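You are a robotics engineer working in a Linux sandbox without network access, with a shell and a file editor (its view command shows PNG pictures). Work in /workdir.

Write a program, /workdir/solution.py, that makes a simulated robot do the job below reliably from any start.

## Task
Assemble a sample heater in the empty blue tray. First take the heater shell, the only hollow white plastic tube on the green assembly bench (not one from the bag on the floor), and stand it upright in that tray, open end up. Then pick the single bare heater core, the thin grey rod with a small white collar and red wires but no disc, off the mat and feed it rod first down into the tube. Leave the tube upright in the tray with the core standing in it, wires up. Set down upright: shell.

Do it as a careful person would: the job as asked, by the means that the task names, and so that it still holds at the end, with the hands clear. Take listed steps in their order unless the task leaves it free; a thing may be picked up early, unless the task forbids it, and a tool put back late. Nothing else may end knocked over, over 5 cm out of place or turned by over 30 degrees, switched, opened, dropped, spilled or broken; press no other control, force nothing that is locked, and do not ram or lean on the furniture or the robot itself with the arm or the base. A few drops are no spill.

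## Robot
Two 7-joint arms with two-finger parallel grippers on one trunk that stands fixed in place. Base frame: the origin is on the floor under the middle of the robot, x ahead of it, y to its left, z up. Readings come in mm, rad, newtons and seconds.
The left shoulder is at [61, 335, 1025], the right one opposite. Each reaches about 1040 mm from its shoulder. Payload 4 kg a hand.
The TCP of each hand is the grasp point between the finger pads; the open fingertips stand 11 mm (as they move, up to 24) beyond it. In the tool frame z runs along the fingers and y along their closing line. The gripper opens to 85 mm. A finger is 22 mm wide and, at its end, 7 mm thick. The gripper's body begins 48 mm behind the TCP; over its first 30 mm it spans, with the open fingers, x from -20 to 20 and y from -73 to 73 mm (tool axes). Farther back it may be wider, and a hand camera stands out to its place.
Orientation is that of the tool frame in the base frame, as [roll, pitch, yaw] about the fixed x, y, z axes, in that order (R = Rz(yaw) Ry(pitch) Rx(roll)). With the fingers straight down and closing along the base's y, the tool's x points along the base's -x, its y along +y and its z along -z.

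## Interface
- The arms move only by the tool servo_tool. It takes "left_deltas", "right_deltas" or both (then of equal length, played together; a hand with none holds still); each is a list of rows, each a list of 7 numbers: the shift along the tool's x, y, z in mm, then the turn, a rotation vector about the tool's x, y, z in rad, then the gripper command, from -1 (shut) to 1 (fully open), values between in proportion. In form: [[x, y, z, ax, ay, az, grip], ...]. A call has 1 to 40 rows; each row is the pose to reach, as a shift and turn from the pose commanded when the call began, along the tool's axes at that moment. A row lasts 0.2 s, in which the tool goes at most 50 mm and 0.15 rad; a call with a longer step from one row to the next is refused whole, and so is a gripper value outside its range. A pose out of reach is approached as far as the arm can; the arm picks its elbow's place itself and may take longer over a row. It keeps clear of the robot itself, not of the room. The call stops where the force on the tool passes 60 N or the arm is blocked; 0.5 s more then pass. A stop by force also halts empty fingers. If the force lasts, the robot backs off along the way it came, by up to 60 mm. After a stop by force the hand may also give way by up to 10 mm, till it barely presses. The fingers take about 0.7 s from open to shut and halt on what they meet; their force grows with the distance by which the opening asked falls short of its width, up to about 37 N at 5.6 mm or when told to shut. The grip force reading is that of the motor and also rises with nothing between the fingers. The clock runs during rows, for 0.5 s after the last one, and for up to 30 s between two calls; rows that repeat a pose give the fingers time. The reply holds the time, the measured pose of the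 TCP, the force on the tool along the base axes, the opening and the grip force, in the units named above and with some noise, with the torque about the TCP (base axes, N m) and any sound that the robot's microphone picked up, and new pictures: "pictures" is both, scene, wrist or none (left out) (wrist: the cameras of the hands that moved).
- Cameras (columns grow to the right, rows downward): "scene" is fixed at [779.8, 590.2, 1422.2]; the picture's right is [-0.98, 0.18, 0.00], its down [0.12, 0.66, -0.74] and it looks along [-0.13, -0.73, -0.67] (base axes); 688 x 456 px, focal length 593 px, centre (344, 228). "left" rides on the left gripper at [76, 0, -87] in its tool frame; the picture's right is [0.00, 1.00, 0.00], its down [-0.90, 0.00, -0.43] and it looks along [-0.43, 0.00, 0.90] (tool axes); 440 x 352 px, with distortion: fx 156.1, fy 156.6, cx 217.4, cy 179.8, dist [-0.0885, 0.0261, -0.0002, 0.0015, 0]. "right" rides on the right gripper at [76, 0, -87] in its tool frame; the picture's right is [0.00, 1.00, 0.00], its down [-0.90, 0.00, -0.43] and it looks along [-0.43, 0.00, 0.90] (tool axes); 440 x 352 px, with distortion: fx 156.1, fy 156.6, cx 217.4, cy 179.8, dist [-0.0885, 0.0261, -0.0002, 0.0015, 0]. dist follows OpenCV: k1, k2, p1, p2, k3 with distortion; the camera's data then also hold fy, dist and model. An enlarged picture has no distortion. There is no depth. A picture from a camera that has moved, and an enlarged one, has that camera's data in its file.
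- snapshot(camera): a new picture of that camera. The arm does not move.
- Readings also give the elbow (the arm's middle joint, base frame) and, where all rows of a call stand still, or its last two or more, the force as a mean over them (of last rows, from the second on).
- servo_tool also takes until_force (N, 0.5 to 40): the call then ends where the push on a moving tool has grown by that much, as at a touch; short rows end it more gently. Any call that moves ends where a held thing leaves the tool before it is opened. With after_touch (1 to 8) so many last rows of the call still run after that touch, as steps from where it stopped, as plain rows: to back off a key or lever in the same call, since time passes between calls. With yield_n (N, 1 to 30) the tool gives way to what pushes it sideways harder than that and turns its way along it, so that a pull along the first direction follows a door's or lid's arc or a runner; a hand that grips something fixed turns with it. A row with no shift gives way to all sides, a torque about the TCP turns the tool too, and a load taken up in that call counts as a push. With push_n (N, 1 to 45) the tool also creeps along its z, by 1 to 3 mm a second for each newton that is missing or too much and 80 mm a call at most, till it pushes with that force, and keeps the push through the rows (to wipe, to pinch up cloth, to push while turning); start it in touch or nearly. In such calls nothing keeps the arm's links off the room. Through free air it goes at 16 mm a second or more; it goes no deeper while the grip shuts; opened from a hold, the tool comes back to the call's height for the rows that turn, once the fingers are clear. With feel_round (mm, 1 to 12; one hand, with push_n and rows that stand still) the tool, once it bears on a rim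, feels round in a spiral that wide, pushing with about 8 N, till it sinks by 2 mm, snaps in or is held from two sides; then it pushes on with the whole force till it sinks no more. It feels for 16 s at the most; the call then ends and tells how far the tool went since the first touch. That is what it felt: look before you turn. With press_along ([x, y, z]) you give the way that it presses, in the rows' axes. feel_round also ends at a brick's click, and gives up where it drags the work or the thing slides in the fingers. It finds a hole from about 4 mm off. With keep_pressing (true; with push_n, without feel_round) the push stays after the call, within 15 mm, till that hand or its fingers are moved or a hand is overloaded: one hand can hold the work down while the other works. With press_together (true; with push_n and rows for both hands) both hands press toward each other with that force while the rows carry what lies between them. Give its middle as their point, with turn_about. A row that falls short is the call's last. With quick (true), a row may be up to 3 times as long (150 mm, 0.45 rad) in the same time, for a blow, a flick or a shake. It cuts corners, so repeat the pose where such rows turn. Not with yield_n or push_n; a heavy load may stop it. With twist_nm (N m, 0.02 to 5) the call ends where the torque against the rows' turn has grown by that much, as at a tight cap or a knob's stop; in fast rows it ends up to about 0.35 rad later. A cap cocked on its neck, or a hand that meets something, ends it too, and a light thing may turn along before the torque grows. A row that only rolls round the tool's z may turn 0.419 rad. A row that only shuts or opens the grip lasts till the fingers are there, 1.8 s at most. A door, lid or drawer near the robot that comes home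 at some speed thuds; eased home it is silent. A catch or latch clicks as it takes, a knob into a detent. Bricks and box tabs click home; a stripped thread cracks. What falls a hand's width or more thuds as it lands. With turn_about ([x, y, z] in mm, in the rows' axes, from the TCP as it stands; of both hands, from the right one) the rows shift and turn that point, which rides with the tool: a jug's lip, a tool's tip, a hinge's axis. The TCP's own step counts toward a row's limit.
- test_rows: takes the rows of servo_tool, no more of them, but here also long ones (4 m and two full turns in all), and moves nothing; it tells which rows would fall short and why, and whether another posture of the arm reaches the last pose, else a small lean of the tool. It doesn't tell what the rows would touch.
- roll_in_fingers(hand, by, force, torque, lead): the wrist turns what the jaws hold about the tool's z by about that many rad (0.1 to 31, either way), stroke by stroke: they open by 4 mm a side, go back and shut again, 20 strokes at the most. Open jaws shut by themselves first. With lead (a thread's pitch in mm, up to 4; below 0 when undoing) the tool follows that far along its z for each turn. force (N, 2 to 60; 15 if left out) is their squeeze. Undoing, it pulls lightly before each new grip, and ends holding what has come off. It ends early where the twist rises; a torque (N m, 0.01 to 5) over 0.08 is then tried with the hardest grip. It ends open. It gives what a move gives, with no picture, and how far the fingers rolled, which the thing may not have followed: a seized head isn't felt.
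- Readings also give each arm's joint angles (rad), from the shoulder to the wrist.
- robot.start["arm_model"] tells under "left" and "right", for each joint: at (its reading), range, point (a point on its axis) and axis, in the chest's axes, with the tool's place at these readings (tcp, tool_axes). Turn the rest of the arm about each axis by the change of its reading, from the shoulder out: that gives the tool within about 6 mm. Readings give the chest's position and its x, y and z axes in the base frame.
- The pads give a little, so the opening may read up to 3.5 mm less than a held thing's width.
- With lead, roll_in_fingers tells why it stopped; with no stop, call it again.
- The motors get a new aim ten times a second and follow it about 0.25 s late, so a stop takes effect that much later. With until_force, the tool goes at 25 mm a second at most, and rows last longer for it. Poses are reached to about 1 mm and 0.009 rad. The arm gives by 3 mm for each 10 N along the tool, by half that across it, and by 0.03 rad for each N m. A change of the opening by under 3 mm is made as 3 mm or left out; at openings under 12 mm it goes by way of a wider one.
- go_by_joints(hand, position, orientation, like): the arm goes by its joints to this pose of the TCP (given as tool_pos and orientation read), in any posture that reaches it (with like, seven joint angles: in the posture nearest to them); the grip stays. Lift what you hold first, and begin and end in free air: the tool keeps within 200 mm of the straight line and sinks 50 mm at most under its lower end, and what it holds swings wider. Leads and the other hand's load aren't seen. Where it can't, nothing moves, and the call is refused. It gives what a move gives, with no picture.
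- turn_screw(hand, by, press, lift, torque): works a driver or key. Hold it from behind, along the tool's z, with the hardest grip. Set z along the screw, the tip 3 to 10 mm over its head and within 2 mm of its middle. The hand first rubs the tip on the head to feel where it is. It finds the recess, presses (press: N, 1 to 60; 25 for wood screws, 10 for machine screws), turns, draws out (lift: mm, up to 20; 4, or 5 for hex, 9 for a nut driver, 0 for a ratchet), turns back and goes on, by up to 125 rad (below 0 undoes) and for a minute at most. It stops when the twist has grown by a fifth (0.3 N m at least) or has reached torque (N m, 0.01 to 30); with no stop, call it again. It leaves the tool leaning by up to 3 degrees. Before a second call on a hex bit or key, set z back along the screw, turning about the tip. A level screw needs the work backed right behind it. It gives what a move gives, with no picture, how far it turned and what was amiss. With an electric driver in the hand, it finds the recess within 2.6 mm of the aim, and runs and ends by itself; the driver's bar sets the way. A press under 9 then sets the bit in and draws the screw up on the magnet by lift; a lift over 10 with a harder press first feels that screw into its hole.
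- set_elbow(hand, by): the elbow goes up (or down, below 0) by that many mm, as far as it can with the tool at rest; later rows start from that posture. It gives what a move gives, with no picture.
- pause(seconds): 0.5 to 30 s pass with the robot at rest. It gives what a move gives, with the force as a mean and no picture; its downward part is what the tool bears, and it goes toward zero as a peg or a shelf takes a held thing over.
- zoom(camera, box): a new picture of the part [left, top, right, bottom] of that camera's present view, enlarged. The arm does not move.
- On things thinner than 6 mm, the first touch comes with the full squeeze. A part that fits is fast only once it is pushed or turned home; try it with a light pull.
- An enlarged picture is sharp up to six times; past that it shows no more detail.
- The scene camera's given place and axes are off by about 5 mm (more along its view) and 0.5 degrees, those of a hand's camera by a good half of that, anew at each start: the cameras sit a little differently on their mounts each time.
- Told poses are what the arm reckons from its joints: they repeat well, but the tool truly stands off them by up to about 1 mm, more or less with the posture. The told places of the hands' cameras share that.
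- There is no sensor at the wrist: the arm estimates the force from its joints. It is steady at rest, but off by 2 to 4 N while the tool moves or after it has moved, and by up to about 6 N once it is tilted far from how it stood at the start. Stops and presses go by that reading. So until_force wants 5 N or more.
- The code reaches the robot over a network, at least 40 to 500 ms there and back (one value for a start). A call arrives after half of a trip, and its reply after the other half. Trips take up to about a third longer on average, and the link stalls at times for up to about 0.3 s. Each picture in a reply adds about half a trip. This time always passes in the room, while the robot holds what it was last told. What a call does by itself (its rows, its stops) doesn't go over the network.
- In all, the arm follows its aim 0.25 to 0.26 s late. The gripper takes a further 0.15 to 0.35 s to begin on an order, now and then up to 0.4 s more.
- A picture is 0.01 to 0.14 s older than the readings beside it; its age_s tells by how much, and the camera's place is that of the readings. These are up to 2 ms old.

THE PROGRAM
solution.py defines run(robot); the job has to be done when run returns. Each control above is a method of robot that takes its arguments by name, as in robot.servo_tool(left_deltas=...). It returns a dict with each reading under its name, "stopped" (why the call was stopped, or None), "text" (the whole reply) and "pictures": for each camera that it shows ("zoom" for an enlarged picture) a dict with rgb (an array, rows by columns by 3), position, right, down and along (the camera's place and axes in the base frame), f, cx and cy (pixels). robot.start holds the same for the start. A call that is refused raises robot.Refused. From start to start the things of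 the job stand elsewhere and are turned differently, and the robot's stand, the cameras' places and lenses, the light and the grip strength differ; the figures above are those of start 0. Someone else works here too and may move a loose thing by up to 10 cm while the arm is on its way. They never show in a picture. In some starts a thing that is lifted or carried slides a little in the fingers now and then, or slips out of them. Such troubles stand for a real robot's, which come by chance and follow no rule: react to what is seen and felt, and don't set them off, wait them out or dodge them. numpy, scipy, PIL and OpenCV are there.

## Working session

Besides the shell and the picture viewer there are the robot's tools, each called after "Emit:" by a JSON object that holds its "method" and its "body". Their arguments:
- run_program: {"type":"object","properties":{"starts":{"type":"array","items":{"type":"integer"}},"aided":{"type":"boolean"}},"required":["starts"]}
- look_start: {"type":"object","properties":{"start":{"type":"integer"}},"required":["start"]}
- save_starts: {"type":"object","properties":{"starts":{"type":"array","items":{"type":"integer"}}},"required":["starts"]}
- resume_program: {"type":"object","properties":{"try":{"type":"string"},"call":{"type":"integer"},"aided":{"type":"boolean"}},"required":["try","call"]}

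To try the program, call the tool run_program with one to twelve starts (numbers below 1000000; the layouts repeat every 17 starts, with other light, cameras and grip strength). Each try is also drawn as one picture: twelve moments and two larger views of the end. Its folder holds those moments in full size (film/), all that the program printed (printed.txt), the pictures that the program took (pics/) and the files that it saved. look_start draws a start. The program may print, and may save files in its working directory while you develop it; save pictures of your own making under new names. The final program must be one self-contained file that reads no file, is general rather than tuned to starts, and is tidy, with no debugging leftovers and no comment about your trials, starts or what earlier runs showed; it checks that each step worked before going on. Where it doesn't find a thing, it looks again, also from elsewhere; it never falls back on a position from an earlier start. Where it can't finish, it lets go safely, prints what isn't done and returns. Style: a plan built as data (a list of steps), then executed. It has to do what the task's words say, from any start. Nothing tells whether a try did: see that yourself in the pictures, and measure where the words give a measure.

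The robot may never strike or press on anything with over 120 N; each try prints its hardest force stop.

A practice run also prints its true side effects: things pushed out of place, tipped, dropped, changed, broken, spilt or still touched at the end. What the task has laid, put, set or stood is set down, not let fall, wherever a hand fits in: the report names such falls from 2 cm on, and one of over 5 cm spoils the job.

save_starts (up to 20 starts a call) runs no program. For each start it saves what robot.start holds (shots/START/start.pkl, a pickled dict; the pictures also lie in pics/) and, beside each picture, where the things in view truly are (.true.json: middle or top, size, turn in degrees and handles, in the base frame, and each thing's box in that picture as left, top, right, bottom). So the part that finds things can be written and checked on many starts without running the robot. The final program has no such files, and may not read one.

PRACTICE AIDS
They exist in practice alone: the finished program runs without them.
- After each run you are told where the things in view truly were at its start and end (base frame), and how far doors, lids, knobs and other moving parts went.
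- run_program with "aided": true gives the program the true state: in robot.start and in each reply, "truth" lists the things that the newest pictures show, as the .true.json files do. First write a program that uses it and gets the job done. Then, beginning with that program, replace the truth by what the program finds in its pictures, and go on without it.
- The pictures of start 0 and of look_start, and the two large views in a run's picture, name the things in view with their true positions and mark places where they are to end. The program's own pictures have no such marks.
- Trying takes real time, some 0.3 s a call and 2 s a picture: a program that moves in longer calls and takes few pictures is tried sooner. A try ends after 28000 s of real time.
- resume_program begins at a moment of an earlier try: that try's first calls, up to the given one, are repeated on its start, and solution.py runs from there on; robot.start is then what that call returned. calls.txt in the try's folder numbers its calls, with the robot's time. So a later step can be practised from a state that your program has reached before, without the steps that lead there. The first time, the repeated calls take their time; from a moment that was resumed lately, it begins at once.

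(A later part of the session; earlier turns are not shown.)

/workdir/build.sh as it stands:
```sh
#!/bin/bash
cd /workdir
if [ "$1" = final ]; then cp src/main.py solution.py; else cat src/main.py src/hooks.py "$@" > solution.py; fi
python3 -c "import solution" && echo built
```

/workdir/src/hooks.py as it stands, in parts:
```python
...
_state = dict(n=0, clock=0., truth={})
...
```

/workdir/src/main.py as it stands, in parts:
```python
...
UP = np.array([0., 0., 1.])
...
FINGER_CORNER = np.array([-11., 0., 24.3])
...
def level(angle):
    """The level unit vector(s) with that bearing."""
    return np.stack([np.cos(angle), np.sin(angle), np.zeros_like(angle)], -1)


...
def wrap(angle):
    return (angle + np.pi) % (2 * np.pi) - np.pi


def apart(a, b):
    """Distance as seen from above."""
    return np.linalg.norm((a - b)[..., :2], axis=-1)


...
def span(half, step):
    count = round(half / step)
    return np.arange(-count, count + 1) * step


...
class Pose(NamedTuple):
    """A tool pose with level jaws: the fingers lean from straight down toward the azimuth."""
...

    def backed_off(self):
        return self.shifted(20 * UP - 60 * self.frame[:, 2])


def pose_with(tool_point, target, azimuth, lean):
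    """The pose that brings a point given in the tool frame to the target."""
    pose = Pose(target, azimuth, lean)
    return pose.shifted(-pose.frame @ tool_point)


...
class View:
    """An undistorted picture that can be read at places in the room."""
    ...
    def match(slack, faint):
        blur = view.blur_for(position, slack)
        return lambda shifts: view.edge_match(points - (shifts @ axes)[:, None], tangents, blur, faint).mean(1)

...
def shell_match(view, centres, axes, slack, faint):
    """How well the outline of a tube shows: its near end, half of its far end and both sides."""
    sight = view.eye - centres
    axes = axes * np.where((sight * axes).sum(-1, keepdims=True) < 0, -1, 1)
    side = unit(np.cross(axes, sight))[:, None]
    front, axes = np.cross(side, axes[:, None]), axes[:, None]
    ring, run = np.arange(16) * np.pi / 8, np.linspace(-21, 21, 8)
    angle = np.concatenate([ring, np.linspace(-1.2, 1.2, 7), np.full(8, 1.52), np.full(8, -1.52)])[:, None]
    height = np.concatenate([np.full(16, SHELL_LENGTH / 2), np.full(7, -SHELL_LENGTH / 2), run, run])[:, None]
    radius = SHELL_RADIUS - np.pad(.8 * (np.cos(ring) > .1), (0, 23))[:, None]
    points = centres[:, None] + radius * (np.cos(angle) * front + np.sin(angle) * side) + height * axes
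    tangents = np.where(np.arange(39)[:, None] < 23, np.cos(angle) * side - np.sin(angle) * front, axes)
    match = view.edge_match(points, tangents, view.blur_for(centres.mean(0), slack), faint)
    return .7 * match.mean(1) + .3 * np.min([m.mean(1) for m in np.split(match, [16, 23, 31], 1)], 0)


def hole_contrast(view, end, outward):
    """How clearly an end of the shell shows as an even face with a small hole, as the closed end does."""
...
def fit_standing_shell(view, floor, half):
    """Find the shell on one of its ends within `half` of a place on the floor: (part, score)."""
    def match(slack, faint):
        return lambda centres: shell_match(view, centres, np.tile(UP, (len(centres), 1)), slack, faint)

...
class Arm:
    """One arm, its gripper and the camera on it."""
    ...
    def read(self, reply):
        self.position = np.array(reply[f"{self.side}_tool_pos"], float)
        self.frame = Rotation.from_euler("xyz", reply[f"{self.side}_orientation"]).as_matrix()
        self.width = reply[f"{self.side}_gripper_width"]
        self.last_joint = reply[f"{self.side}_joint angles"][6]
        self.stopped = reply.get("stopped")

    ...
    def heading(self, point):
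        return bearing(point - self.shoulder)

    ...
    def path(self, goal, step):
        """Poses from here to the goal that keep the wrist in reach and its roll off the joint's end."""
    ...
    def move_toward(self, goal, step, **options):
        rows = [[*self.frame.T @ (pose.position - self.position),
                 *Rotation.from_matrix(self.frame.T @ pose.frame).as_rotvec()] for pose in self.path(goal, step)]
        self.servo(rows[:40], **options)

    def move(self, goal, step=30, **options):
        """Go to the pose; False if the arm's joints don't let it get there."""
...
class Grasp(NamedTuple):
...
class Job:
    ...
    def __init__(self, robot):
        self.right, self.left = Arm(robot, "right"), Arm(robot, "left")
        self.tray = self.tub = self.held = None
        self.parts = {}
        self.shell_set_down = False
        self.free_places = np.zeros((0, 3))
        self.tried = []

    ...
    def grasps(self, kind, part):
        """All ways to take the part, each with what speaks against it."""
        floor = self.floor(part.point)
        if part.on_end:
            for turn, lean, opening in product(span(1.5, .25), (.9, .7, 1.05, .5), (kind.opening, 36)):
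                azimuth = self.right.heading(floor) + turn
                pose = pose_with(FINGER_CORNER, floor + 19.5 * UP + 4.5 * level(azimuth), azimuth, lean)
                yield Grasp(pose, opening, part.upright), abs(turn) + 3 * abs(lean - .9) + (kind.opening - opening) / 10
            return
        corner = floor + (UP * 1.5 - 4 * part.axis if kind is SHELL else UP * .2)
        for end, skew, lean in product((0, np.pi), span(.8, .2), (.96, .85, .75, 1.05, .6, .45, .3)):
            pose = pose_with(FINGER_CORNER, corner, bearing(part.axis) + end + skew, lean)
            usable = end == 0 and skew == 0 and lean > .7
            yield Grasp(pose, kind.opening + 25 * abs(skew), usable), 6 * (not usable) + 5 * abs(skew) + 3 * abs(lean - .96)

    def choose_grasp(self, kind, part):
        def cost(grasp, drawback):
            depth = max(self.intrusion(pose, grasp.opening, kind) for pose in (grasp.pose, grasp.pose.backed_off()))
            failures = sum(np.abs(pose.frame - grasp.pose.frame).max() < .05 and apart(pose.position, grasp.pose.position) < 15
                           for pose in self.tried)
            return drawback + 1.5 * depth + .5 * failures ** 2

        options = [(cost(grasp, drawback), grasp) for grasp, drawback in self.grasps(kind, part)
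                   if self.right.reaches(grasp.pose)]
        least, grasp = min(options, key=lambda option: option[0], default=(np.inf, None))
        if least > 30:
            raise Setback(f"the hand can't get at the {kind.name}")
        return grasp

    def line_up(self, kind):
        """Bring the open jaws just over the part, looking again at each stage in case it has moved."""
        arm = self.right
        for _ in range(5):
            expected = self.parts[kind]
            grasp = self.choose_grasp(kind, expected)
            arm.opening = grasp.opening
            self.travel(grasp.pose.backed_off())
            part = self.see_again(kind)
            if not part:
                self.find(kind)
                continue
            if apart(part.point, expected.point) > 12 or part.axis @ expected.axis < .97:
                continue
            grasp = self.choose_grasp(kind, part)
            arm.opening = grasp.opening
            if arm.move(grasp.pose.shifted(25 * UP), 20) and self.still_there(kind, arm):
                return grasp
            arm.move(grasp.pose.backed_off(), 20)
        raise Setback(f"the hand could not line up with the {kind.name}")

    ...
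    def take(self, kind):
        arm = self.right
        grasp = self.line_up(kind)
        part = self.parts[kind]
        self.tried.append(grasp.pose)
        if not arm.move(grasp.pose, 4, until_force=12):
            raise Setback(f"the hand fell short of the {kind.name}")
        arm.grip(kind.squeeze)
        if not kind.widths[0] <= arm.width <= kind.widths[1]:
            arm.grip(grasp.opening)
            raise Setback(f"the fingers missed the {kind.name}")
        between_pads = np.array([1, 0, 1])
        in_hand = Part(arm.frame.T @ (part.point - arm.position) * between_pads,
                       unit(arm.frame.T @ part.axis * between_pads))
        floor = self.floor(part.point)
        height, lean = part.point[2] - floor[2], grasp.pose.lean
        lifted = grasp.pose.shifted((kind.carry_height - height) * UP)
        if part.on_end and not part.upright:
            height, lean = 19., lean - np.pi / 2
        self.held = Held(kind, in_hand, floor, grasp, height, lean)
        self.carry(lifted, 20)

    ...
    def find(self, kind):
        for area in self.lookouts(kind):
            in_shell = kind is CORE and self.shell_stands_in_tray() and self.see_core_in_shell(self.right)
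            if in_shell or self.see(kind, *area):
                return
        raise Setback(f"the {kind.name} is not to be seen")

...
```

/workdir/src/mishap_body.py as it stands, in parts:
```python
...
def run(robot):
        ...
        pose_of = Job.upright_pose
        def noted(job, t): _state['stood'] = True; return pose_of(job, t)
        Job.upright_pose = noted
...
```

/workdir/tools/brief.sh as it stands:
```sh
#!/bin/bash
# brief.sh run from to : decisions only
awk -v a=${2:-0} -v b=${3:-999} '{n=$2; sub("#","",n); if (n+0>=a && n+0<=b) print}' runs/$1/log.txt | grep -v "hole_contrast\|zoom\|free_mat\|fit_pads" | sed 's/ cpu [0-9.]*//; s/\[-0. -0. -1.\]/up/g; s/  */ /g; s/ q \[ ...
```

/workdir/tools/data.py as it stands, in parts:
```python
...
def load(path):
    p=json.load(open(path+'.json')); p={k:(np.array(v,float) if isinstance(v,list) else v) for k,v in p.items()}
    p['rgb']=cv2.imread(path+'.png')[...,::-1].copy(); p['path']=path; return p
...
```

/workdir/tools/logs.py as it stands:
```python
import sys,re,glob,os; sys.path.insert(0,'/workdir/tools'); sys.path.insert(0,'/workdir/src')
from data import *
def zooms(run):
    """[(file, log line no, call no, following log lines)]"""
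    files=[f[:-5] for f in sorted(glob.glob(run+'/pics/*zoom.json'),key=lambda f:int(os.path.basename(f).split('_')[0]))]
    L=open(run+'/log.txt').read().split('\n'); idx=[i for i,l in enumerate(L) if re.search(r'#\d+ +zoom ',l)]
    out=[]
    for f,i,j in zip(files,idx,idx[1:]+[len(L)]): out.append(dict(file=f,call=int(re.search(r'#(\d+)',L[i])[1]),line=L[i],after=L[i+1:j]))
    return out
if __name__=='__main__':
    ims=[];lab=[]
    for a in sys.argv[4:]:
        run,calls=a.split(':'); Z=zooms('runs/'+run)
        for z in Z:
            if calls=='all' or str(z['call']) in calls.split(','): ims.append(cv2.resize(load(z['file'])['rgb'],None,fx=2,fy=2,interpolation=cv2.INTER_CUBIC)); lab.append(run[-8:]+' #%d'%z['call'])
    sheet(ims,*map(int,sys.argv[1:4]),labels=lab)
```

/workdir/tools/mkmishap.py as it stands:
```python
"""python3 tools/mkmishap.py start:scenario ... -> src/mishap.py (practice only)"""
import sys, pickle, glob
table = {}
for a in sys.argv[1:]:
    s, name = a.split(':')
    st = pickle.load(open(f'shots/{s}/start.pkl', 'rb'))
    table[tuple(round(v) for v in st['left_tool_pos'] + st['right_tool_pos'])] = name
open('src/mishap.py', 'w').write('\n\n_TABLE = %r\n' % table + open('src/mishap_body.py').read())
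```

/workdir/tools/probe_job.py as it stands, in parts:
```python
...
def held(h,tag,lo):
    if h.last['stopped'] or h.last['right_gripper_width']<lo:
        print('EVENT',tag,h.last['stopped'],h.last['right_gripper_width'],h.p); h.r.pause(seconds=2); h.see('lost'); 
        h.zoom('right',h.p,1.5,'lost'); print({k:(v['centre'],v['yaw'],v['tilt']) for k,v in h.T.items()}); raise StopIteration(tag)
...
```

View /tmp/m.png

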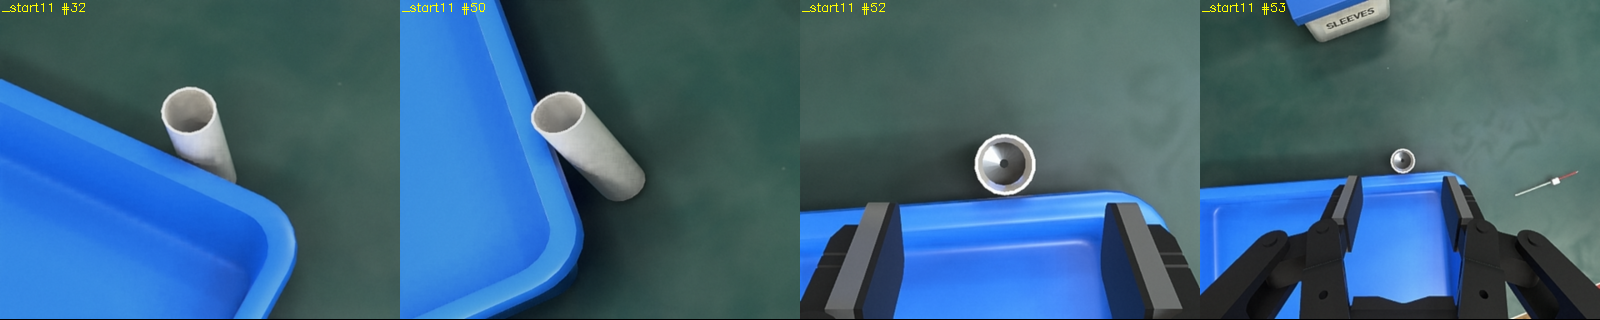

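```bash
cd /workdir && python3 - <<'EOF'
s=open('src/main.py').read()
def rep(old,new):
    global s
    assert s.count(old)==1,(s.count(old),old)
    s=s.replace(old,new)
rep('''    """How well the outline of a tube shows: its near end, half of its far end and both sides."""
    sight = view.eye - centres
    axes = axes * np.where((sight * axes).sum(-1, keepdims=True) < 0, -1, 1)
''','''    """How well a tube's outline shows: its near end and, unless seen end on, its far end and both sides."""
    sight = view.eye - centres
    axes = axes * np.where((sight * axes).sum(-1, keepdims=True) < 0, -1, 1)
    sides_show = np.interp(np.linalg.norm(np.cross(axes, sight), axis=-1), [15, 30], [0, 1])
''')
rep('''    return .7 * match.mean(1) + .3 * np.min([m.mean(1) for m in np.split(match, [16, 23, 31], 1)], 0)
''','''    pieces = [piece.mean(1) for piece in np.split(match, [16, 23, 31], 1)]
    return sides_show * (.7 * match.mean(1) + .3 * np.min(pieces, 0)) + (1 - sides_show) * .9 * pieces[0]
''')
rep('''            for turn, lean, opening in product(span(1.5, .25), (.9, .7, 1.05, .5), (kind.opening, 36)):
                azimuth = self.right.heading(floor) + turn
                pose = pose_with(FINGER_CORNER, floor + 19.5 * UP + 4.5 * level(azimuth), azimuth, lean)
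                yield Grasp(pose, opening, part.upright), abs(turn) + 3 * abs(lean - .9) + (kind.opening - opening) / 10
            return
''','''            for turn, lean, narrower, higher in product(span(1.5, .25), (.9, .7, 1.05, .5), (0, 14), (0, 10, 18)):
                azimuth = self.right.heading(floor) + turn
                pose = pose_with(FINGER_CORNER, floor + (19.5 + higher) * UP + 4.5 * level(azimuth), azimuth, lean)
                drawback = abs(turn) + 3 * abs(lean - .9) + (narrower + higher) / 10
                yield Grasp(pose, kind.opening - narrower, part.upright), drawback
            return
''')
rep('''            yield Grasp(pose, kind.opening + 25 * abs(skew), usable), 6 * (not usable) + 5 * abs(skew) + 3 * abs(lean - .96)
''','''            drawback = 6 * (not usable) + 5 * abs(skew) + 3 * abs(lean - .96)
            yield Grasp(pose, kind.opening + 25 * abs(skew), usable), drawback
''')
rep('''            failures = sum(np.abs(pose.frame - grasp.pose.frame).max() < .05 and apart(pose.position, grasp.pose.position) < 15
                           for pose in self.tried)
''','''            failures = sum(grasp.pose.is_like(pose) for pose in self.failed_grasps)
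''')
rep('''    def backed_off(self):''','''    def is_like(self, other):
        turn = np.hypot(wrap(self.azimuth - other.azimuth), self.lean - other.lean)
        return turn < .3 and apart(self.position, other.position) < 20

    def backed_off(self):''')
rep("self.tried = []","self.failed_grasps = []")
rep('''            if not part:
                self.find(kind)
''','''            if not part:
                self.failed_grasps.append(grasp.pose)
                self.find(kind)
''')
rep('''                return grasp
            arm.move(''','''                return grasp
            self.failed_grasps.append(grasp.pose)
            arm.move(''')
rep('''        self.tried.append(grasp.pose)
''','''        self.failed_grasps.append(grasp.pose)
''')
rep('''        between_pads =''','''        self.failed_grasps.pop()
        between_pads =''')
open('src/main.py','w').write(s)
EOF
cat > /tmp/t14.py <<'EOF'
import sys; sys.path.insert(0,'/workdir/tools'); sys.path.insert(0,'/workdir/src')
from logs import *; import main as M
num=lambda t:np.array([float(x) for x in t.split()])
T=[];F=[]
for run in ['runs/017_start11']+sorted(glob.glob('runs/012_*')):
    for z in zooms(run):
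        if z['call']>130: break
        m=re.search(r'fit_standing_shell \(view \[(.*?)\] ([\d.]+)\) -> \(P\(\[(.*?)\] \[.*?\]\) ([\d.]+)','\n'.join(z['after'][:2]))
        if not m: continue
        v=M.View(load(z['file']),0); p,sc=M.fit_standing_shell(v,num(m[1]),float(m[2]))
        row=(run[-3:],z['call'],float(m[4]),round(float(sc),2),p.point[:2].round(1).tolist(),round(float(M.apart(v.eye,p.point))),round(float(M.hole_contrast(v,p.point+25*M.UP,M.UP)),1))
        if abs(sc-float(m[4]))>.04: print(row)
EOF
python3 /tmp/t14.py
```

```text
('t11', 9, 0.93, 0.87, [853.3, -184.7], 284, 1.1)
('t11', 12, 0.87, 0.93, [857.2, -185.8], 75, 0.9)
('t11', 44, 0.24, 0.18, [731.4, -85.5], 37, 0.3)
('t11', 45, 0.13, 0.17, [901.4, -344.7], 292, 1.9)
('t11', 50, 0.91, 0.82, [744.7, -52.6], 244, 0.7)
('t11', 52, 0.1, 0.79, [744.5, -48.6], 3, 1.0)
('t11', 53, 0.31, 0.77, [744.2, -48.6], 3, 1.0)
('t11', 66, 0.3, 0.26, [743.8, -48.8], 156, 0.3)
('t11', 70, 0.31, 0.15, [746.0, -48.9], 158, 0.3)
('t11', 72, 0.61, 0.8, [746.3, -52.1], 157, 0.4)
('t11', 73, 0.84, 0.78, [745.5, -52.2], 156, 0.4)
('t11', 75, 0.11, 0.8, [744.7, -49.1], 3, 0.9)
('t11', 76, 0.29, 0.79, [745.3, -48.0], 2, 1.1)
('t11', 99, 0.24, 0.15, [746.1, -49.1], 157, 0.3)
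('t11', 104, 0.12, 0.81, [744.9, -49.0], 4, 0.9)
('t11', 105, 0.25, 0.8, [745.2, -47.9], 3, 1.1)
('t11', 125, 0.31, 0.26, [744.2, -48.7], 156, 0.2)
('t11', 129, 0.24, 0.15, [748.7, -49.7], 160, 0.5)
('202', 9, 0.91, 0.7, [922.8, -122.7], 351, 1.2)
('202', 13, 0.92, 0.82, [912.5, -124.0], 78, 1.0)
('202', 15, 0.76, 0.56, [910.1, -124.5], 28, 0.8)
('211', 20, 0.7, 0.77, [874.0, -239.8], 24, 0.9)
('212', 14, 0.89, 0.73, [908.6, -196.0], 339, 1.5)
('212', 19, 0.83, 0.76, [916.0, -196.9], 28, 1.3)
('212', 33, 0.93, 0.88, [720.2, 77.8], 272, 1.1)
('213', 14, 0.75, 0.8, [900.9, -127.0], 27, 1.1)
('214', 14, 0.78, 0.66, [880.1, -183.3], 27, 1.0)
('215', 14, 0.67, 0.74, [862.9, -186.2], 29, 1.0)
```

```bash
cd /workdir && python3 - <<'EOF'
m=open('src/mishap_body.py').read()
m=m.replace("def noted(job, t): _state['stood'] = True; return","def noted(job, t): _state['stood'] = _state.get('stood') or job.held.height < 15; return")
open('src/mishap_body.py','w').write(m)
EOF
python3 tools/mkmishap.py 11:shell_drop=0.55 8:tilt=-0.5+flip 12:shell_drop=0.45 13:shell_drop=0.7 14:core_drop=0.6 15:core_drop=0.3+shell_drop=0.62 && ./build.sh src/mishap.py
```

```text
built
```

Emit:
{"method": "run_program", "body": {"starts": [11,8,12,13,14,15], "aided": true}}

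```text
start 11: the program ran to its end; ended at 131 s after 82 calls; force stops 0; side effects: none; picture: runs/018_start11/film.png
truly, at the start (base frame, mm): plastic shell middle [861.0, -185.0, 775.0], turned -141.0 degrees; spare tray middle [657.0, 63.0, 768.0], turned -17.0 degrees; wired heater core middle [670.0, -188.0, 753.0], turned 0.0 degrees; first shell bore top [861.0, -185.0, 752.0], turned -141.0 degrees; crumpled empty polythene bag middle [688.0, -627.0, 768.0]
truly, at the end (base frame, mm): plastic shell middle [655.0, 63.0, 778.0], turned -80.0 degrees; spare tray middle [657.0, 63.0, 768.0], turned -17.0 degrees; wired heater core middle [650.0, 65.0, 792.0], turned 158.0 degrees; first shell bore top [655.0, 63.0, 755.0], turned -80.0 degrees; sleeve tub lid middle [950.0, -51.0, 798.0], turned -90.0 degrees; sleeve tub middle [950.0, -51.0, 775.0], turned -90.0 degrees; finished heater unit middle [897.0, -384.0, 757.0], turned 0.0 degrees
truly, parts that move: middle right small parts cabinet drawer slides from 0 (shut) to 125 (open) mm: 0 at the start, 0 to 0 on the way, 0 at the end; bottom right small parts cabinet drawer slides from 0 (shut) to 125 (open) mm: 0 at the start, 0 to 0 on the way, 0 at the end; bottom third small parts cabinet drawer slides from 0 (shut) to 125 (open) mm: 0 at the start, 0 to 0 on the way, 0 at the end; top right small parts cabinet drawer slides from 0 (shut) to 125 (open) mm: 0 at the start, 0 to 0 on the way, 0 at the end; middle second small parts cabinet drawer slides from 0 (shut) to 125 (open) mm: 0 at the start, 0 to 0 on the way, 0 at the end; bottom second small parts cabinet drawer slides from 0 (shut) to 125 (open) mm: 0 at the start, 0 to 0 on the way, 0 at the end
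staged: ['shell_drop=0.55']
Could not stand the shell upright in the tray: the shell slipped out of the fingers.
Done: the shell stands in the tray with the core in it.

start 8: the program ran to its end; ended at 249 s after 136 calls; force stops 0; side effects: none; picture: runs/018_start8/film.png
truly, at the start (base frame, mm): plastic shell middle [915.0, -195.0, 775.0], turned 126.0 degrees; spare tray middle [729.0, 84.0, 768.0], turned 67.0 degrees; wired heater core middle [720.0, -188.0, 753.0], turned 0.0 degrees; first shell bore top [915.0, -195.0, 752.0], turned 126.0 degrees
truly, at the end (base frame, mm): plastic shell middle [729.0, 82.0, 778.0], turned 166.0 degrees; spare tray middle [729.0, 84.0, 768.0], turned 67.0 degrees; wired heater core middle [725.0, 78.0, 792.0], turned 130.0 degrees; first shell bore top [729.0, 82.0, 755.0], turned 166.0 degrees
truly, parts that move: middle right small parts cabinet drawer slides from 0 (shut) to 125 (open) mm: 0 at the start, 0 to 0 on the way, 0 at the end; bottom second small parts cabinet drawer slides from 0 (shut) to 125 (open) mm: 0 at the start, 0 to 0 on the way, 0 at the end
staged: ['tilt=-0.5', 'flip']
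Could not stand the shell upright in the tray: the shell does not stand in the tray.
Could not stand the shell upright in the tray: the shell does not stand in the tray.
Done: the shell stands in the tray with the core in it.

start 12: the program ran to its end; ended at 181 s after 113 calls; force stops 0; side effects: none; picture: runs/018_start12/film.png
truly, at the start (base frame, mm): plastic shell middle [836.0, -77.0, 775.0], turned 175.0 degrees; spare tray middle [760.0, 130.0, 768.0], turned -90.0 degrees; wired heater core middle [720.0, -138.0, 753.0], turned 0.0 degrees; first shell bore top [836.0, -77.0, 752.0], turned 175.0 degrees
truly, at the end (base frame, mm): plastic shell middle [779.0, 135.0, 778.0], turned -101.0 degrees; spare tray middle [789.0, 139.0, 768.0], turned -90.0 degrees; wired heater core middle [774.0, 135.0, 792.0], turned 168.0 degrees; first shell bore top [779.0, 135.0, 755.0], turned -101.0 degrees
truly, parts that move: bottom left small parts cabinet drawer slides from 0 (shut) to 125 (open) mm: 0 at the start, 0 to 0 on the way, 0 at the end; middle left small parts cabinet drawer slides from 0 (shut) to 125 (open) mm: 0 at the start, 0 to 0 on the way, 0 at the end
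staged: ['shell_drop=0.45']
Could not stand the shell upright in the tray: the shell slipped out of the fingers.
Done: the shell stands in the tray with the core in it.

start 13: the program ran to its end; ended at 162 s after 100 calls; force stops 0; side effects: none; picture: runs/018_start13/film.png
truly, at the start (base frame, mm): plastic shell middle [891.0, -100.0, 775.0], turned 157.0 degrees; spare tray middle [728.0, 176.0, 768.0], turned 75.0 degrees; wired heater core middle [720.0, -88.0, 753.0], turned 0.0 degrees; first shell bore top [891.0, -100.0, 752.0], turned 157.0 degrees; crumpled empty polythene bag middle [739.0, -527.0, 768.0]
truly, at the end (base frame, mm): plastic shell middle [727.0, 181.0, 778.0], turned 156.0 degrees; spare tray middle [728.0, 176.0, 768.0], turned 75.0 degrees; wired heater core middle [722.0, 181.0, 792.0], turned 174.0 degrees; first shell bore top [727.0, 181.0, 755.0], turned 156.0 degrees; crumpled empty polythene bag middle [739.0, -527.0, 768.0]; finished heater unit middle [947.0, -284.0, 757.0], turned 0.0 degrees
truly, parts that move: bottom right small parts cabinet drawer slides from 0 (shut) to 125 (open) mm: 0 at the start, 0 to 0 on the way, 0 at the end; bottom left small parts cabinet drawer slides from 0 (shut) to 125 (open) mm: 0 at the start, 0 to 0 on the way, 0 at the end; middle left small parts cabinet drawer slides from 0 (shut) to 125 (open) mm: 0 at the start, 0 to 0 on the way, 0 at the end
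staged: ['shell_drop=0.7']
Could not stand the shell upright in the tray: the shell slipped out of the fingers.
Done: the shell stands in the tray with the core in it.

start 14: the program ran to its end; ended at 258 s after 164 calls; force stops 0; side effects: none; picture: runs/018_start14/film.png
truly, at the start (base frame, mm): plastic shell middle [882.0, -134.0, 775.0], turned 12.0 degrees; spare tray middle [712.0, 68.0, 768.0], turned -173.0 degrees; wired heater core middle [670.0, -138.0, 753.0], turned 0.0 degrees; first shell bore top [882.0, -134.0, 752.0], turned 12.0 degrees
truly, at the end (base frame, mm): plastic shell middle [713.0, 57.0, 778.0], turned 159.0 degrees; spare tray middle [713.0, 63.0, 768.0], turned -173.0 degrees; wired heater core middle [709.0, 54.0, 792.0], turned 123.0 degrees; first shell bore top [713.0, 57.0, 755.0], turned 159.0 degrees; finished heater unit middle [897.0, -334.0, 757.0], turned 0.0 degrees; sleeve tub lid middle [950.0, -1.0, 798.0], turned -90.0 degrees; sleeve tub middle [950.0, -1.0, 775.0], turned -90.0 degrees
truly, parts that move: middle right small parts cabinet drawer slides from 0 (shut) to 125 (open) mm: 0 at the start, 0 to 0 on the way, 0 at the end; bottom third small parts cabinet drawer slides from 0 (shut) to 125 (open) mm: 0 at the start, 0 to 0 on the way, 0 at the end; bottom second small parts cabinet drawer slides from 0 (shut) to 125 (open) mm: 0 at the start, 0 to 0 on the way, 0 at the end; middle left small parts cabinet drawer slides from 0 (shut) to 125 (open) mm: 0 at the start, 0 to 0 on the way, 0 at the end; top left small parts cabinet drawer slides from 0 (shut) to 125 (open) mm: 0 at the start, 0 to 0 on the way, 0 at the end
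staged: ['core_drop=0.6']
Could not feed the core into the shell: the core slipped out of the fingers.
Could not feed the core into the shell: the shell no longer stands in the tray.
Done: the shell stands in the tray with the core in it.

start 15: the program ran to its end; ended at 203 s after 151 calls; force stops 0; side effects: plastic shell was let fall 4 cm into its place; picture: runs/018_start15/film.png
truly, at the start (base frame, mm): plastic shell middle [909.0, -126.0, 775.0], turned -146.0 degrees; spare tray middle [670.0, 87.0, 768.0], turned -89.0 degrees; wired heater core middle [670.0, -138.0, 753.0], turned 0.0 degrees; first shell bore top [909.0, -126.0, 752.0], turned -146.0 degrees
truly, at the end (base frame, mm): plastic shell middle [764.0, 28.0, 764.0], turned 160.0 degrees; spare tray middle [660.0, 65.0, 768.0], turned -89.0 degrees; wired heater core middle [670.0, -138.0, 753.0], turned 0.0 degrees; first shell bore top [756.0, 7.0, 764.0], turned 160.0 degrees; sleeve tub lid middle [950.0, -1.0, 798.0], turned -90.0 degrees; sleeve tub middle [950.0, -1.0, 775.0], turned -90.0 degrees; fibre wick middle [1143.0, 48.0, 867.0], turned 0.0 degrees; insulating sleeve middle [1142.0, -49.0, 861.0], turned 0.0 degrees; plastic shell middle [1142.0, 145.0, 869.0], turned 0.0 degrees
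truly, parts that move: bottom right small parts cabinet drawer slides from 0 (shut) to 125 (open) mm: 0 at the start, 0 to 0 on the way, 0 at the end; bottom third small parts cabinet drawer slides from 0 (shut) to 125 (open) mm: 0 at the start, 0 to 0 on the way, 0 at the end; bottom second small parts cabinet drawer slides from 0 (shut) to 125 (open) mm: 0 at the start, 0 to 0 on the way, 0 at the end; bottom left small parts cabinet drawer slides from 0 (shut) to 125 (open) mm: 0 at the start, 0 to 0 on the way, 0 at the end
staged: ['core_drop=0.3', 'shell_drop=0.62']
Could not stand the shell upright in the tray: the shell slipped out of the fingers.
Could not pick the shell up: the hand could not line up with the shell.
Could not pick the shell up: the hand can't get at the shell.
Could not pick the shell up: the right arm stopped: stopped in row 6 (right hand): the force on the tool changed by as much as was asked; the commanded pose now lies on the row's line, as far along as the tool got.
Could not pick the shell up: the hand can't get at the shell.
Could not pick the shell up: the hand can't get at the shell.
Could not pick the shell up: the hand can't get at the shell.
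Could not pick the shell up: the hand fell short of the shell.
Not done: pick the shell up; stand the shell upright in the tray; find the bare core; pick the core up; feed the core into the shell; take the hands clear and check the heater.
```

```bash
cd /workdir && cat > tools/moves.sh <<'EOF'
#!/bin/bash
grep "zoom" runs/$1/log.txt | grep -o "#[0-9]*\|'$2': [^)]*)" | paste -sd' ' | sed 's/#/\n#/g' | grep "$2" | uniq -f1 | tr -d "'" | tr '\n' ' '; echo
EOF
chmod +x tools/moves.sh; for s in 12 14 15; do echo "== $s"; tools/moves.sh 018_start$s " tray";  tools/moves.sh 018_start$s shell; [ $s = 14 ] && tools/moves.sh 018_start$s " core"; W=118 tools/brief.sh 018_start$s 18 | grep "choose\|STAGED\|> set_down" | uniq -f2 | cut -c8- | head -11; done; python3 tools/logs.py 3 450 360 018_start15:$(grep -A3 "zoom" runs/018_start15/log.txt | grep "fit_lying_shell.*0\.[6-9][0-9])" | grep -o "#[0-9]*" | tr -d '#' | sed -n '2p;3p;8p' | paste -sd,)
```

```text
== 12
#4  tray: ([760.0, 130.0, 768.0], -90.0, 0)  #35  tray: ([789.0, 139.0, 768.0], -90.0, 0)  #113  tray: ([789.0, 139.0, 768.0], -90.0, 0) 
#4 shell: ([836.0, -77.0, 775.0], 175.0, 0)  #27 shell: ([828.0, -19.0, 760.0], -133.0, 90)  #48 shell: ([827.0, -17.0, 760.0], -56.0, 90)  #65 shell: ([662.0, -267.0, 760.0], 173.0, 90)  #72 shell: ([758.0, 135.0, 824.0], -101.0, 1)  #75 shell: ([779.0, 137.0, 823.0], -101.0, 0)  #82 shell: ([779.0, 135.0, 778.0], -101.0, 0)  #113 shell: ([779.0, 135.0, 778.0], -101.0, 0) 
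20 STAGED DROP
32 choose_grasp ( shell P([829.9 -16.9 760.3] [ 0.72 -0.7 -0. ])) -> (pose([826.4 -14. 778.2] -10 26) 65.00 Fal
35 choose_grasp ( shell P([828.3 -18.5 760.3] [ 0.74 -0.67 -0. ])) -> (pose([821. -14.3 777.8] -19 34) 60.00 Fa
41 > set_down ( pose([821.3 -23.2 778.7] 34 34))
46 choose_grasp ( shell P([828.3 -18.5 760.3] [ 0.83 0.56 -0.01])) -> (pose([813.7 -28.3 774.5] 34 55) 50.00 Tr
48 choose_grasp ( shell P([828.3 -15.5 760.3] [-0.82 -0.58 -0. ])) -> (pose([820.5 -21. 774.4] 35 55) 50.00 Fal
50 choose_grasp ( shell P([828.3 -15.5 760.2] [-0.82 -0.57 -0. ])) -> (pose([820.4 -20.9 774.4] 34 55) 50.00 Fa
56 > set_down ( pose([ 661.2 -260.2 775.5] -97 55))
61 choose_grasp ( shell P([ 660. -270. 760.2] [0.12 0.99 0.01])) -> (pose([ 657.9 -287.5 774.4] 83 55) 50.00 Tr
#65 choose_grasp ( shell P([ 661.5 -265. 760.3] [0.11 0.99 0. ])) -> (pose([ 659.6 -282.5 774.4] 84 55) 50.00 T
#76 > set_down ( pose([766. 130.2 795.2] 205 -35))
== 14
#4  tray: ([712.0, 68.0, 768.0], -173.0, 0)  #77  tray: ([713.0, 63.0, 768.0], -173.0, 0)  #164  tray: ([713.0, 63.0, 768.0], -173.0, 0) 
#4 shell: ([882.0, -134.0, 775.0], 12.0, 0)  #19 shell: ([711.0, 64.0, 823.0], 30.0, 0)  #26 shell: ([711.0, 65.0, 778.0], 31.0, 0)  #77 shell: ([712.0, 61.0, 778.0], 30.0, 0)  #84 shell: ([708.0, 22.0, 764.0], -4.0, 90)  #124 shell: ([713.0, 58.0, 823.0], 158.0, 1)  #131 shell: ([713.0, 57.0, 778.0], 159.0, 0)  #164 shell: ([713.0, 57.0, 778.0], 159.0, 0) 
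#4  core: ([670.0, -138.0, 753.0], 0.0, 89)  #50  core: ([713.0, -37.0, 757.0], 102.0, 89)  #77  core: ([643.0, -119.0, 753.0], -17.0, 89)  #84  core: ([714.0, 64.0, 872.0], 113.0, 1)  #101  core: ([648.0, -125.0, 753.0], -87.0, 89)  #147  core: ([717.0, 58.0, 870.0], 129.0, 3)  #150  core: ([715.0, 59.0, 860.0], 129.0, 3)  #152  core: ([713.0, 57.0, 856.0], 129.0, 0)  #154  core: ([712.0, 56.0, 802.0], 129.0, 1)  #158  core: ([709.0, 54.0, 792.0], 123.0, 5)  #164  core: ([709.0, 54.0, 792.0], 123.0, 5) 
20 > set_down ( pose([704.5 60. 796.3] 32 52))
33 choose_grasp ( core P([ 668.4 -147.7 753. ] [0.01 1. 0. ])) -> (pose([ 668.3 -161.3 773.1] 89 55) 26.00 True
36 choose_grasp ( core P([ 669.3 -145.7 753. ] [-0.01 1. 0. ])) -> (pose([ 669.5 -159.3 773.1] 91 55) 26.00 Tru
44 STAGED DROP
59 choose_grasp ( core P([721.5 -37.5 756. ] [-0.98 -0.19 0. ])) -> (pose([708.2 -40.2 776.1] 11 55) 26.00 Fals
62 choose_grasp ( core P([722.2 -36.1 756. ] [-0.98 -0.2 0. ])) -> (pose([721.6 -36.2 779.9] 12 26) 26.00 False
#68 > set_down ( pose([ 640.2 -129.2 776.8] -107 26))
#74 choose_grasp ( core P([ 640. -130. 753.] [0.29 0.96 0. ])) -> (pose([ 636.1 -143. 773.1] 73 55) 26.00 True)
#77 choose_grasp ( core P([ 640.7 -125.9 753. ] [0.29 0.96 0. ])) -> (pose([ 636.8 -138.9 773.1] 73 55) 26.00 T
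#90 > set_down ( pose([ 627.6 -126.5 773.7] 3 55))
#114 choose_grasp ( shell P([708.3 19.1 763.3] [0.09 1. 0. ])) -> (pose([707. 4.2 778.8] 85 49) 50.00 True)
== 15
#4  tray: ([670.0, 87.0, 768.0], -89.0, 0)  #38  tray: ([676.0, 87.0, 768.0], -88.0, 0)  #53  tray: ([676.0, 88.0, 768.0], -88.0, 0)  #59  tray: ([676.0, 89.0, 768.0], -87.0, 0)  #70  tray: ([674.0, 76.0, 768.0], -92.0, 0)  #92  tray: ([676.0, 76.0, 768.0], -91.0, 0)  #99  tray: ([677.0, 76.0, 768.0], -91.0, 0)  #147  tray: ([677.0, 76.0, 768.0], -91.0, 0) 
#4 shell: ([909.0, -126.0, 775.0], -146.0, 0)  #27 shell: ([774.0, 52.0, 764.0], 160.0, 90)  #38 shell: ([780.0, 54.0, 764.0], 161.0, 90)  #53 shell: ([781.0, 55.0, 764.0], 161.0, 90)  #59 shell: ([781.0, 56.0, 764.0], 162.0, 90)  #70 shell: ([776.0, 36.0, 764.0], 158.0, 90)  #92 shell: ([779.0, 36.0, 764.0], 158.0, 90)  #99 shell: ([780.0, 36.0, 764.0], 158.0, 90)  #147 shell: ([780.0, 36.0, 764.0], 158.0, 90) 
20 STAGED DROP
33 choose_grasp ( shell P([771.2 49.8 763.2] [-0.34 -0.94 -0. ])) -> (pose([758.3 47.1 776.1] 24 60) 70.00 Fals
36 choose_grasp ( shell P([774.8 51.8 763.2] [-0.33 -0.94 -0. ])) -> (pose([774.9 47.1 779.8] 82 43) 55.00 Fals
40 choose_grasp ( shell P([781.8 54.8 763.2] [-0.32 -0.95 -0. ])) -> (pose([782. 50.1 779.8] 83 43) 55.00 False
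46 choose_grasp ( shell P([781.7 54.8 763.2] [-0.33 -0.94 -0. ])) -> (pose([781.9 50.1 779.8] 82 43) 55.00 Fals
51 choose_grasp ( shell P([781.7 54.8 763.2] [-0.33 -0.94 -0. ])) -> (pose([780.9 43.1 776.1] 82 60) 55.00 Fals
53 choose_grasp ( shell P([781.7 56.8 763.3] [-0.31 -0.95 -0. ])) -> (pose([781.2 45.1 776.1] 84 60) 55.00 Fals
59 choose_grasp ( shell P([782.7 57.8 763.2] [-0.3 -0.95 -0. ])) -> (pose([782.3 46.1 776.1] 84 60) 55.00 False
#87 choose_grasp ( shell P([773. 33.6 763.3] [-0.39 -0.92 -0. ])) -> (pose([769.3 24.7 777.4] 67 55) 50.00 Fals
#90 choose_grasp ( shell P([777. 36.5 763.2] [-0.39 -0.92 -0. ])) -> (pose([773.3 27.7 777.4] 67 55) 50.00 Fals
#127 choose_grasp ( shell P([776.5 34.6 763.3] [-0.37 -0.93 -0. ])) -> (pose([763.5 32.4 776.1] 22 60) 70.00 Fa
```

View /tmp/m.png

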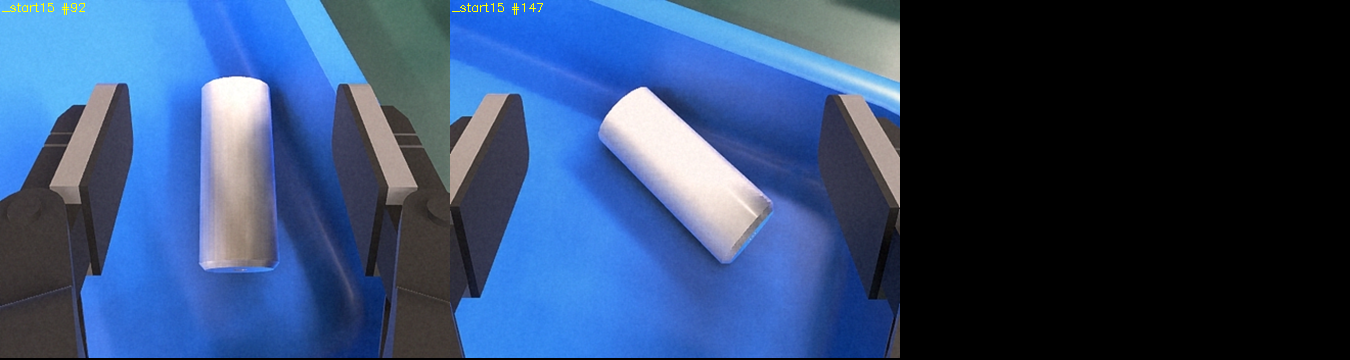

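```bash
cd /workdir && grep "servo\|go_by" runs/018_start12/log.txt | awk '{n=$2; sub("#","",n); if (n+0>=22 && n+0<=36) print}' | cut -c1-150; grep "zoom" runs/018_start12/log.txt | sed -n '10,17p' | cut -c1-120;  echo; grep "servo\|go_by" runs/018_start14/log.txt | awk '{n=$2; sub("#","",n); if (n+0>=72 && n+0<=84) print}' | cut -c1-150; ls runs/018_start14/film
```

```text
  39.0 #22   servo right 5 [710.6, 102.8, 897.3] F [-4.9, 1.4, -2.7] w 18.0 q [ 0.6   0.83  0.04  1.5   0.28 -0.1  -0.29]  
  39.8 #23   go_by left 0 [540.1, 359.6, 999.8] F [0.2, -0.8, -0.2] w 85.3 q [-1.37  1.1  -1.64  1.87  0.65  0.74  0.61]  
  40.8 #24   servo right 2 [711.6, 102.0, 929.8] F [-5.1, 0.8, -1.9] w 18.0 q [ 0.58  0.78 -0.    1.48  0.29 -0.02 -0.28]  
  43.1 #25   go_by right 0 [569.7, -150.1, 950.4] F [-2.7, 2.0, -1.8] w 18.0 q [ 0.79  0.35  0.45  2.1   0.15  0.04 -0.4 ]  
  44.4 #26   servo right 1 [569.8, -150.0, 949.6] F [-3.3, 1.8, -1.9] w 50.0 q [ 0.79  0.35  0.45  2.1   0.15  0.04 -0.4 ]  
  51.6 #33   servo right 11 [800.5, -10.0, 859.2] F [-1.3, 0.7, -0.3] w 65.3 q [ 0.59  1.19  0.35  0.54 -0.05  1.09 -0.67]  
  52.5 #34   servo right 1 [800.2, -9.0, 852.7] F [-1.9, 0.1, -0.5] w 65.3 q [ 0.61  1.18  0.35  0.6  -0.04  1.03 -0.68]  
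  54.3 #36   servo right 4 [821.5, -13.9, 802.6] F [-1.7, 1.3, -1.0] w 59.8 q [ 0.68  1.29  0.49  0.6   0.    0.92 -0.96]  
  44.4 #28   zoom right x1.4 {'shell': ([828.0, -19.0, 760.0], -133.0, 90), ' tray': ([760.0, 130.0, 768.0], -90.0, 0), 
  44.4 #29   zoom left x1.3 {'shell': ([828.0, -19.0, 760.0], -133.0, 90), ' tray': ([760.0, 130.0, 768.0], -90.0, 0), '
  44.4 #30   zoom right x1.0 {'shell': ([828.0, -19.0, 760.0], -133.0, 90), ' tray': ([760.0, 130.0, 768.0], -90.0, 0), 
  44.4 #31   zoom right x2.8 {'shell': ([828.0, -19.0, 760.0], -133.0, 90), ' tray': ([760.0, 130.0, 768.0], -90.0, 0), 
  44.4 #32   zoom right x6.0 {'shell': ([828.0, -19.0, 760.0], -133.0, 90), ' tray': ([760.0, 130.0, 768.0], -90.0, 0), 
  52.5 #35   zoom right x3.6 {'shell': ([828.0, -19.0, 760.0], -133.0, 90), ' tray': ([789.0, 139.0, 768.0], -90.0, 0), 
  54.3 #37   zoom right x3.5 {'shell': ([828.0, -19.0, 760.0], -133.0, 90), ' tray': ([789.0, 139.0, 768.0], -90.0, 0), 
  74.2 #48   zoom right x3.5 {'shell': ([827.0, -17.0, 760.0], -56.0, 90), ' tray': ([789.0, 139.0, 768.0], -90.0, 0), '

 117.3 #72   servo right 1 [640.3, -128.9, 776.7] F [1.5, 1.7, -2.0] w 19.9 q [ 0.61  1.28  0.47  0.62 -0.11  1.58 -2.24]  
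 118.5 #73   servo right 1 [640.3, -128.9, 776.7] F [1.6, 1.7, -2.0] w 25.9 q [ 0.61  1.28  0.47  0.62 -0.11  1.58 -2.24]  
 120.4 #74   servo right 6 [647.1, -103.8, 850.6] F [0.4, -0.4, -1.7] w 25.9 q [ 0.58  1.3   0.48  0.31 -0.11  1.86 -2.25]  
 126.6 #75   servo right 27 [622.8, -190.9, 860.2] F [-0.7, 1.3, -1.2] w 25.9 q [ 0.27  1.01  0.81  1.68  1.51 -1.59 -0.65]  
 127.6 #76   servo right 2 [622.0, -188.9, 827.3] F [0.0, 0.2, 0.0] w 25.9 q [ 0.26  1.09  0.8   1.69  1.46 -1.59 -0.59]  
 129.7 #78   servo right 4 [636.5, -139.6, 797.4] F [0.7, -0.1, 0.3] w 25.9 q [ 0.34  1.14  0.75  1.65  1.37 -1.51 -0.63]  
 132.2 #80   servo right 7 [637.2, -138.5, 773.7] F [1.2, 0.2, -1.8] w 25.9 q [ 0.33  1.18  0.73  1.64  1.35 -1.5  -0.61]  
 133.6 #81   servo right 1 [637.2, -138.4, 773.8] F [1.1, 0.2, -1.6] w 5.6 q [ 0.33  1.18  0.73  1.64  1.35 -1.5  -0.61]  
 135.2 #82   servo right 5 [636.5, -139.7, 873.5] F [-1.3, 1.8, -2.7] w 5.6 q [ 0.37  0.99  0.81  1.66  1.46 -1.53 -0.74]  
 140.6 #83   servo right 24 [694.4, 55.4, 891.8] F [0.6, 1.0, 0.0] w 5.6 q [ 1.03  0.94  0.88  1.38  2.05 -0.61  0.56]  
00_0s.png
01_21s.png
02_37s.png
03_56s.png
04_75s.png
05_96s.png
06_109s.png
07_134s.png
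08_163s.png
09_191s.png
10_228s.png
11_258s.png
```

View /workdir/runs/018_start14/film.png

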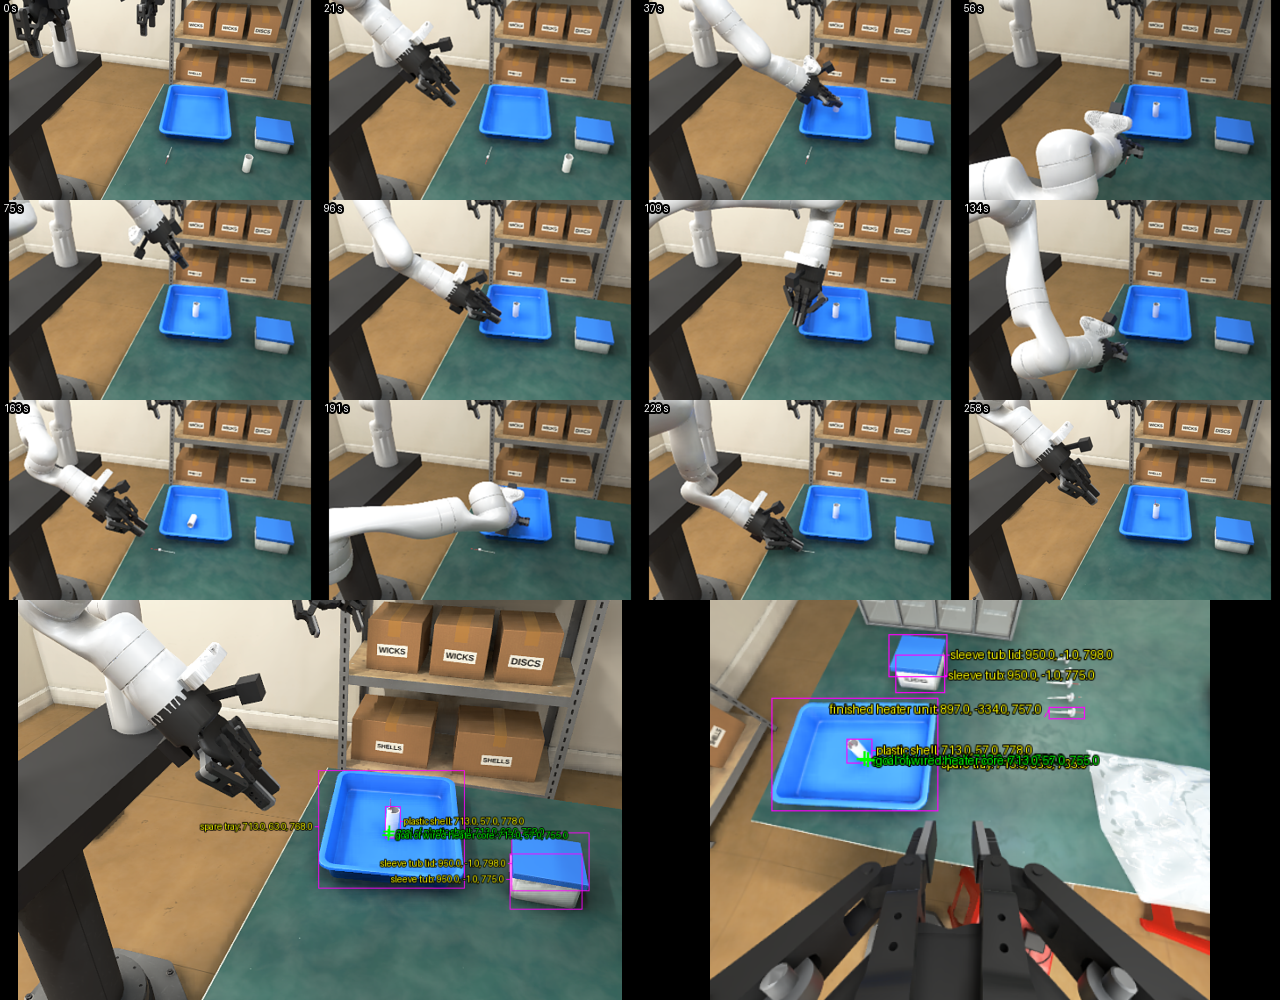

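```bash
cd /workdir && sed -n '80,85p' runs/018_start14/calls.txt | cut -c1-130; cat > src/replay.py <<'EOF'


def run(robot):
    start = dict(robot.start); z = robot.snapshot(camera='right'); start['pictures'] = z['pictures']
    class R:
        pass
    r = R(); r.start = start; r.servo_tool = robot.servo_tool
    arm = Arm(r, 'right'); arm.opening = 0
    print(arm.position, arm.width)
    goal = Pose(np.array([694.4, 55.4, 891.8]), np.radians(31.7) + 3., -.61)
    for i, p in enumerate(list(arm.path(goal, 30))):
        if i % 3 != 2: continue
        arm.move_toward(p, 30)
        s = robot.snapshot(camera='scene')
        print(i, arm.position, [(t['name'][-5:], t['centre'], t.get('tilt')) for t in s['truth'] if t['name'] in ('plastic shell', 'wired heater core') and t['centre'][0] < 1100])
EOF
./build.sh src/replay.py
```

```text
80 132.2 s servo_tool
81 133.6 s servo_tool
82 135.2 s servo_tool
83 140.6 s servo_tool
84 140.7 s zoom
85 141.0 s zoom
built
```

Emit:
{"method": "resume_program", "body": {"try": "018_start14", "call": 82, "aided": true}}

```text
start 14: the program ran to its end; ended at 147 s after 17 calls; force stops 0; side effects: work core is still touched; picture: runs/019_start14/film.png
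truly, at the start (base frame, mm): plastic shell middle [882.0, -134.0, 775.0], turned 12.0 degrees; spare tray middle [712.0, 68.0, 768.0], turned -173.0 degrees; wired heater core middle [670.0, -138.0, 753.0], turned 0.0 degrees; first shell bore top [882.0, -134.0, 752.0], turned 12.0 degrees
truly, at the end (base frame, mm): plastic shell middle [708.0, 22.0, 764.0], turned -4.0 degrees; spare tray middle [713.0, 63.0, 768.0], turned -173.0 degrees; wired heater core middle [713.0, 64.0, 871.0], turned 114.0 degrees; first shell bore top [710.0, 45.0, 764.0], turned -4.0 degrees; sleeve tub lid middle [950.0, -1.0, 798.0], turned -90.0 degrees; sleeve tub middle [950.0, -1.0, 775.0], turned -90.0 degrees
truly, parts that move: middle right small parts cabinet drawer slides from 0 (shut) to 125 (open) mm: 0 at the start, 0 to 0 on the way, 0 at the end; bottom third small parts cabinet drawer slides from 0 (shut) to 125 (open) mm: 0 at the start, 0 to 0 on the way, 0 at the end; bottom second small parts cabinet drawer slides from 0 (shut) to 125 (open) mm: 0 at the start, 0 to 0 on the way, 0 at the end; middle left small parts cabinet drawer slides from 0 (shut) to 125 (open) mm: 0 at the start, 0 to 0 on the way, 0 at the end; top left small parts cabinet drawer slides from 0 (shut) to 125 (open) mm: 0 at the start, 0 to 0 on the way, 0 at the end
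[ 636.5 -139.8  873.5] 5.6
2 [ 643.4 -115.3  875. ] [('shell', [708.0, 22.0, 764.0], 90), (' core', [644.0, -99.0, 851.0], 78)]
5 [650.8 -91.2 877.7] [('shell', [708.0, 22.0, 764.0], 90), (' core', [648.0, -80.0, 851.0], 67)]
8 [659.  -66.5 880.4] [('shell', [708.0, 22.0, 764.0], 90), (' core', [656.0, -62.0, 852.0], 56)]
11 [654.3 -47.3 883.4] [('shell', [708.0, 22.0, 764.0], 90), (' core', [655.0, -47.0, 854.0], 45)]
14 [668.3 -19.1 885. ] [('shell', [708.0, 22.0, 764.0], 90), (' core', [674.0, -21.0, 857.0], 33)]
17 [679.9   6.2 887.7] [('shell', [708.0, 22.0, 764.0], 90), (' core', [691.0, 5.0, 861.0], 22)]
20 [687.   31.1 889.5] [('shell', [708.0, 22.0, 764.0], 90), (' core', [703.0, 35.0, 866.0], 11)]
23 [694.6  55.6 890.8] [('shell', [708.0, 22.0, 764.0], 90), (' core', [713.0, 64.0, 871.0], 1)]
```

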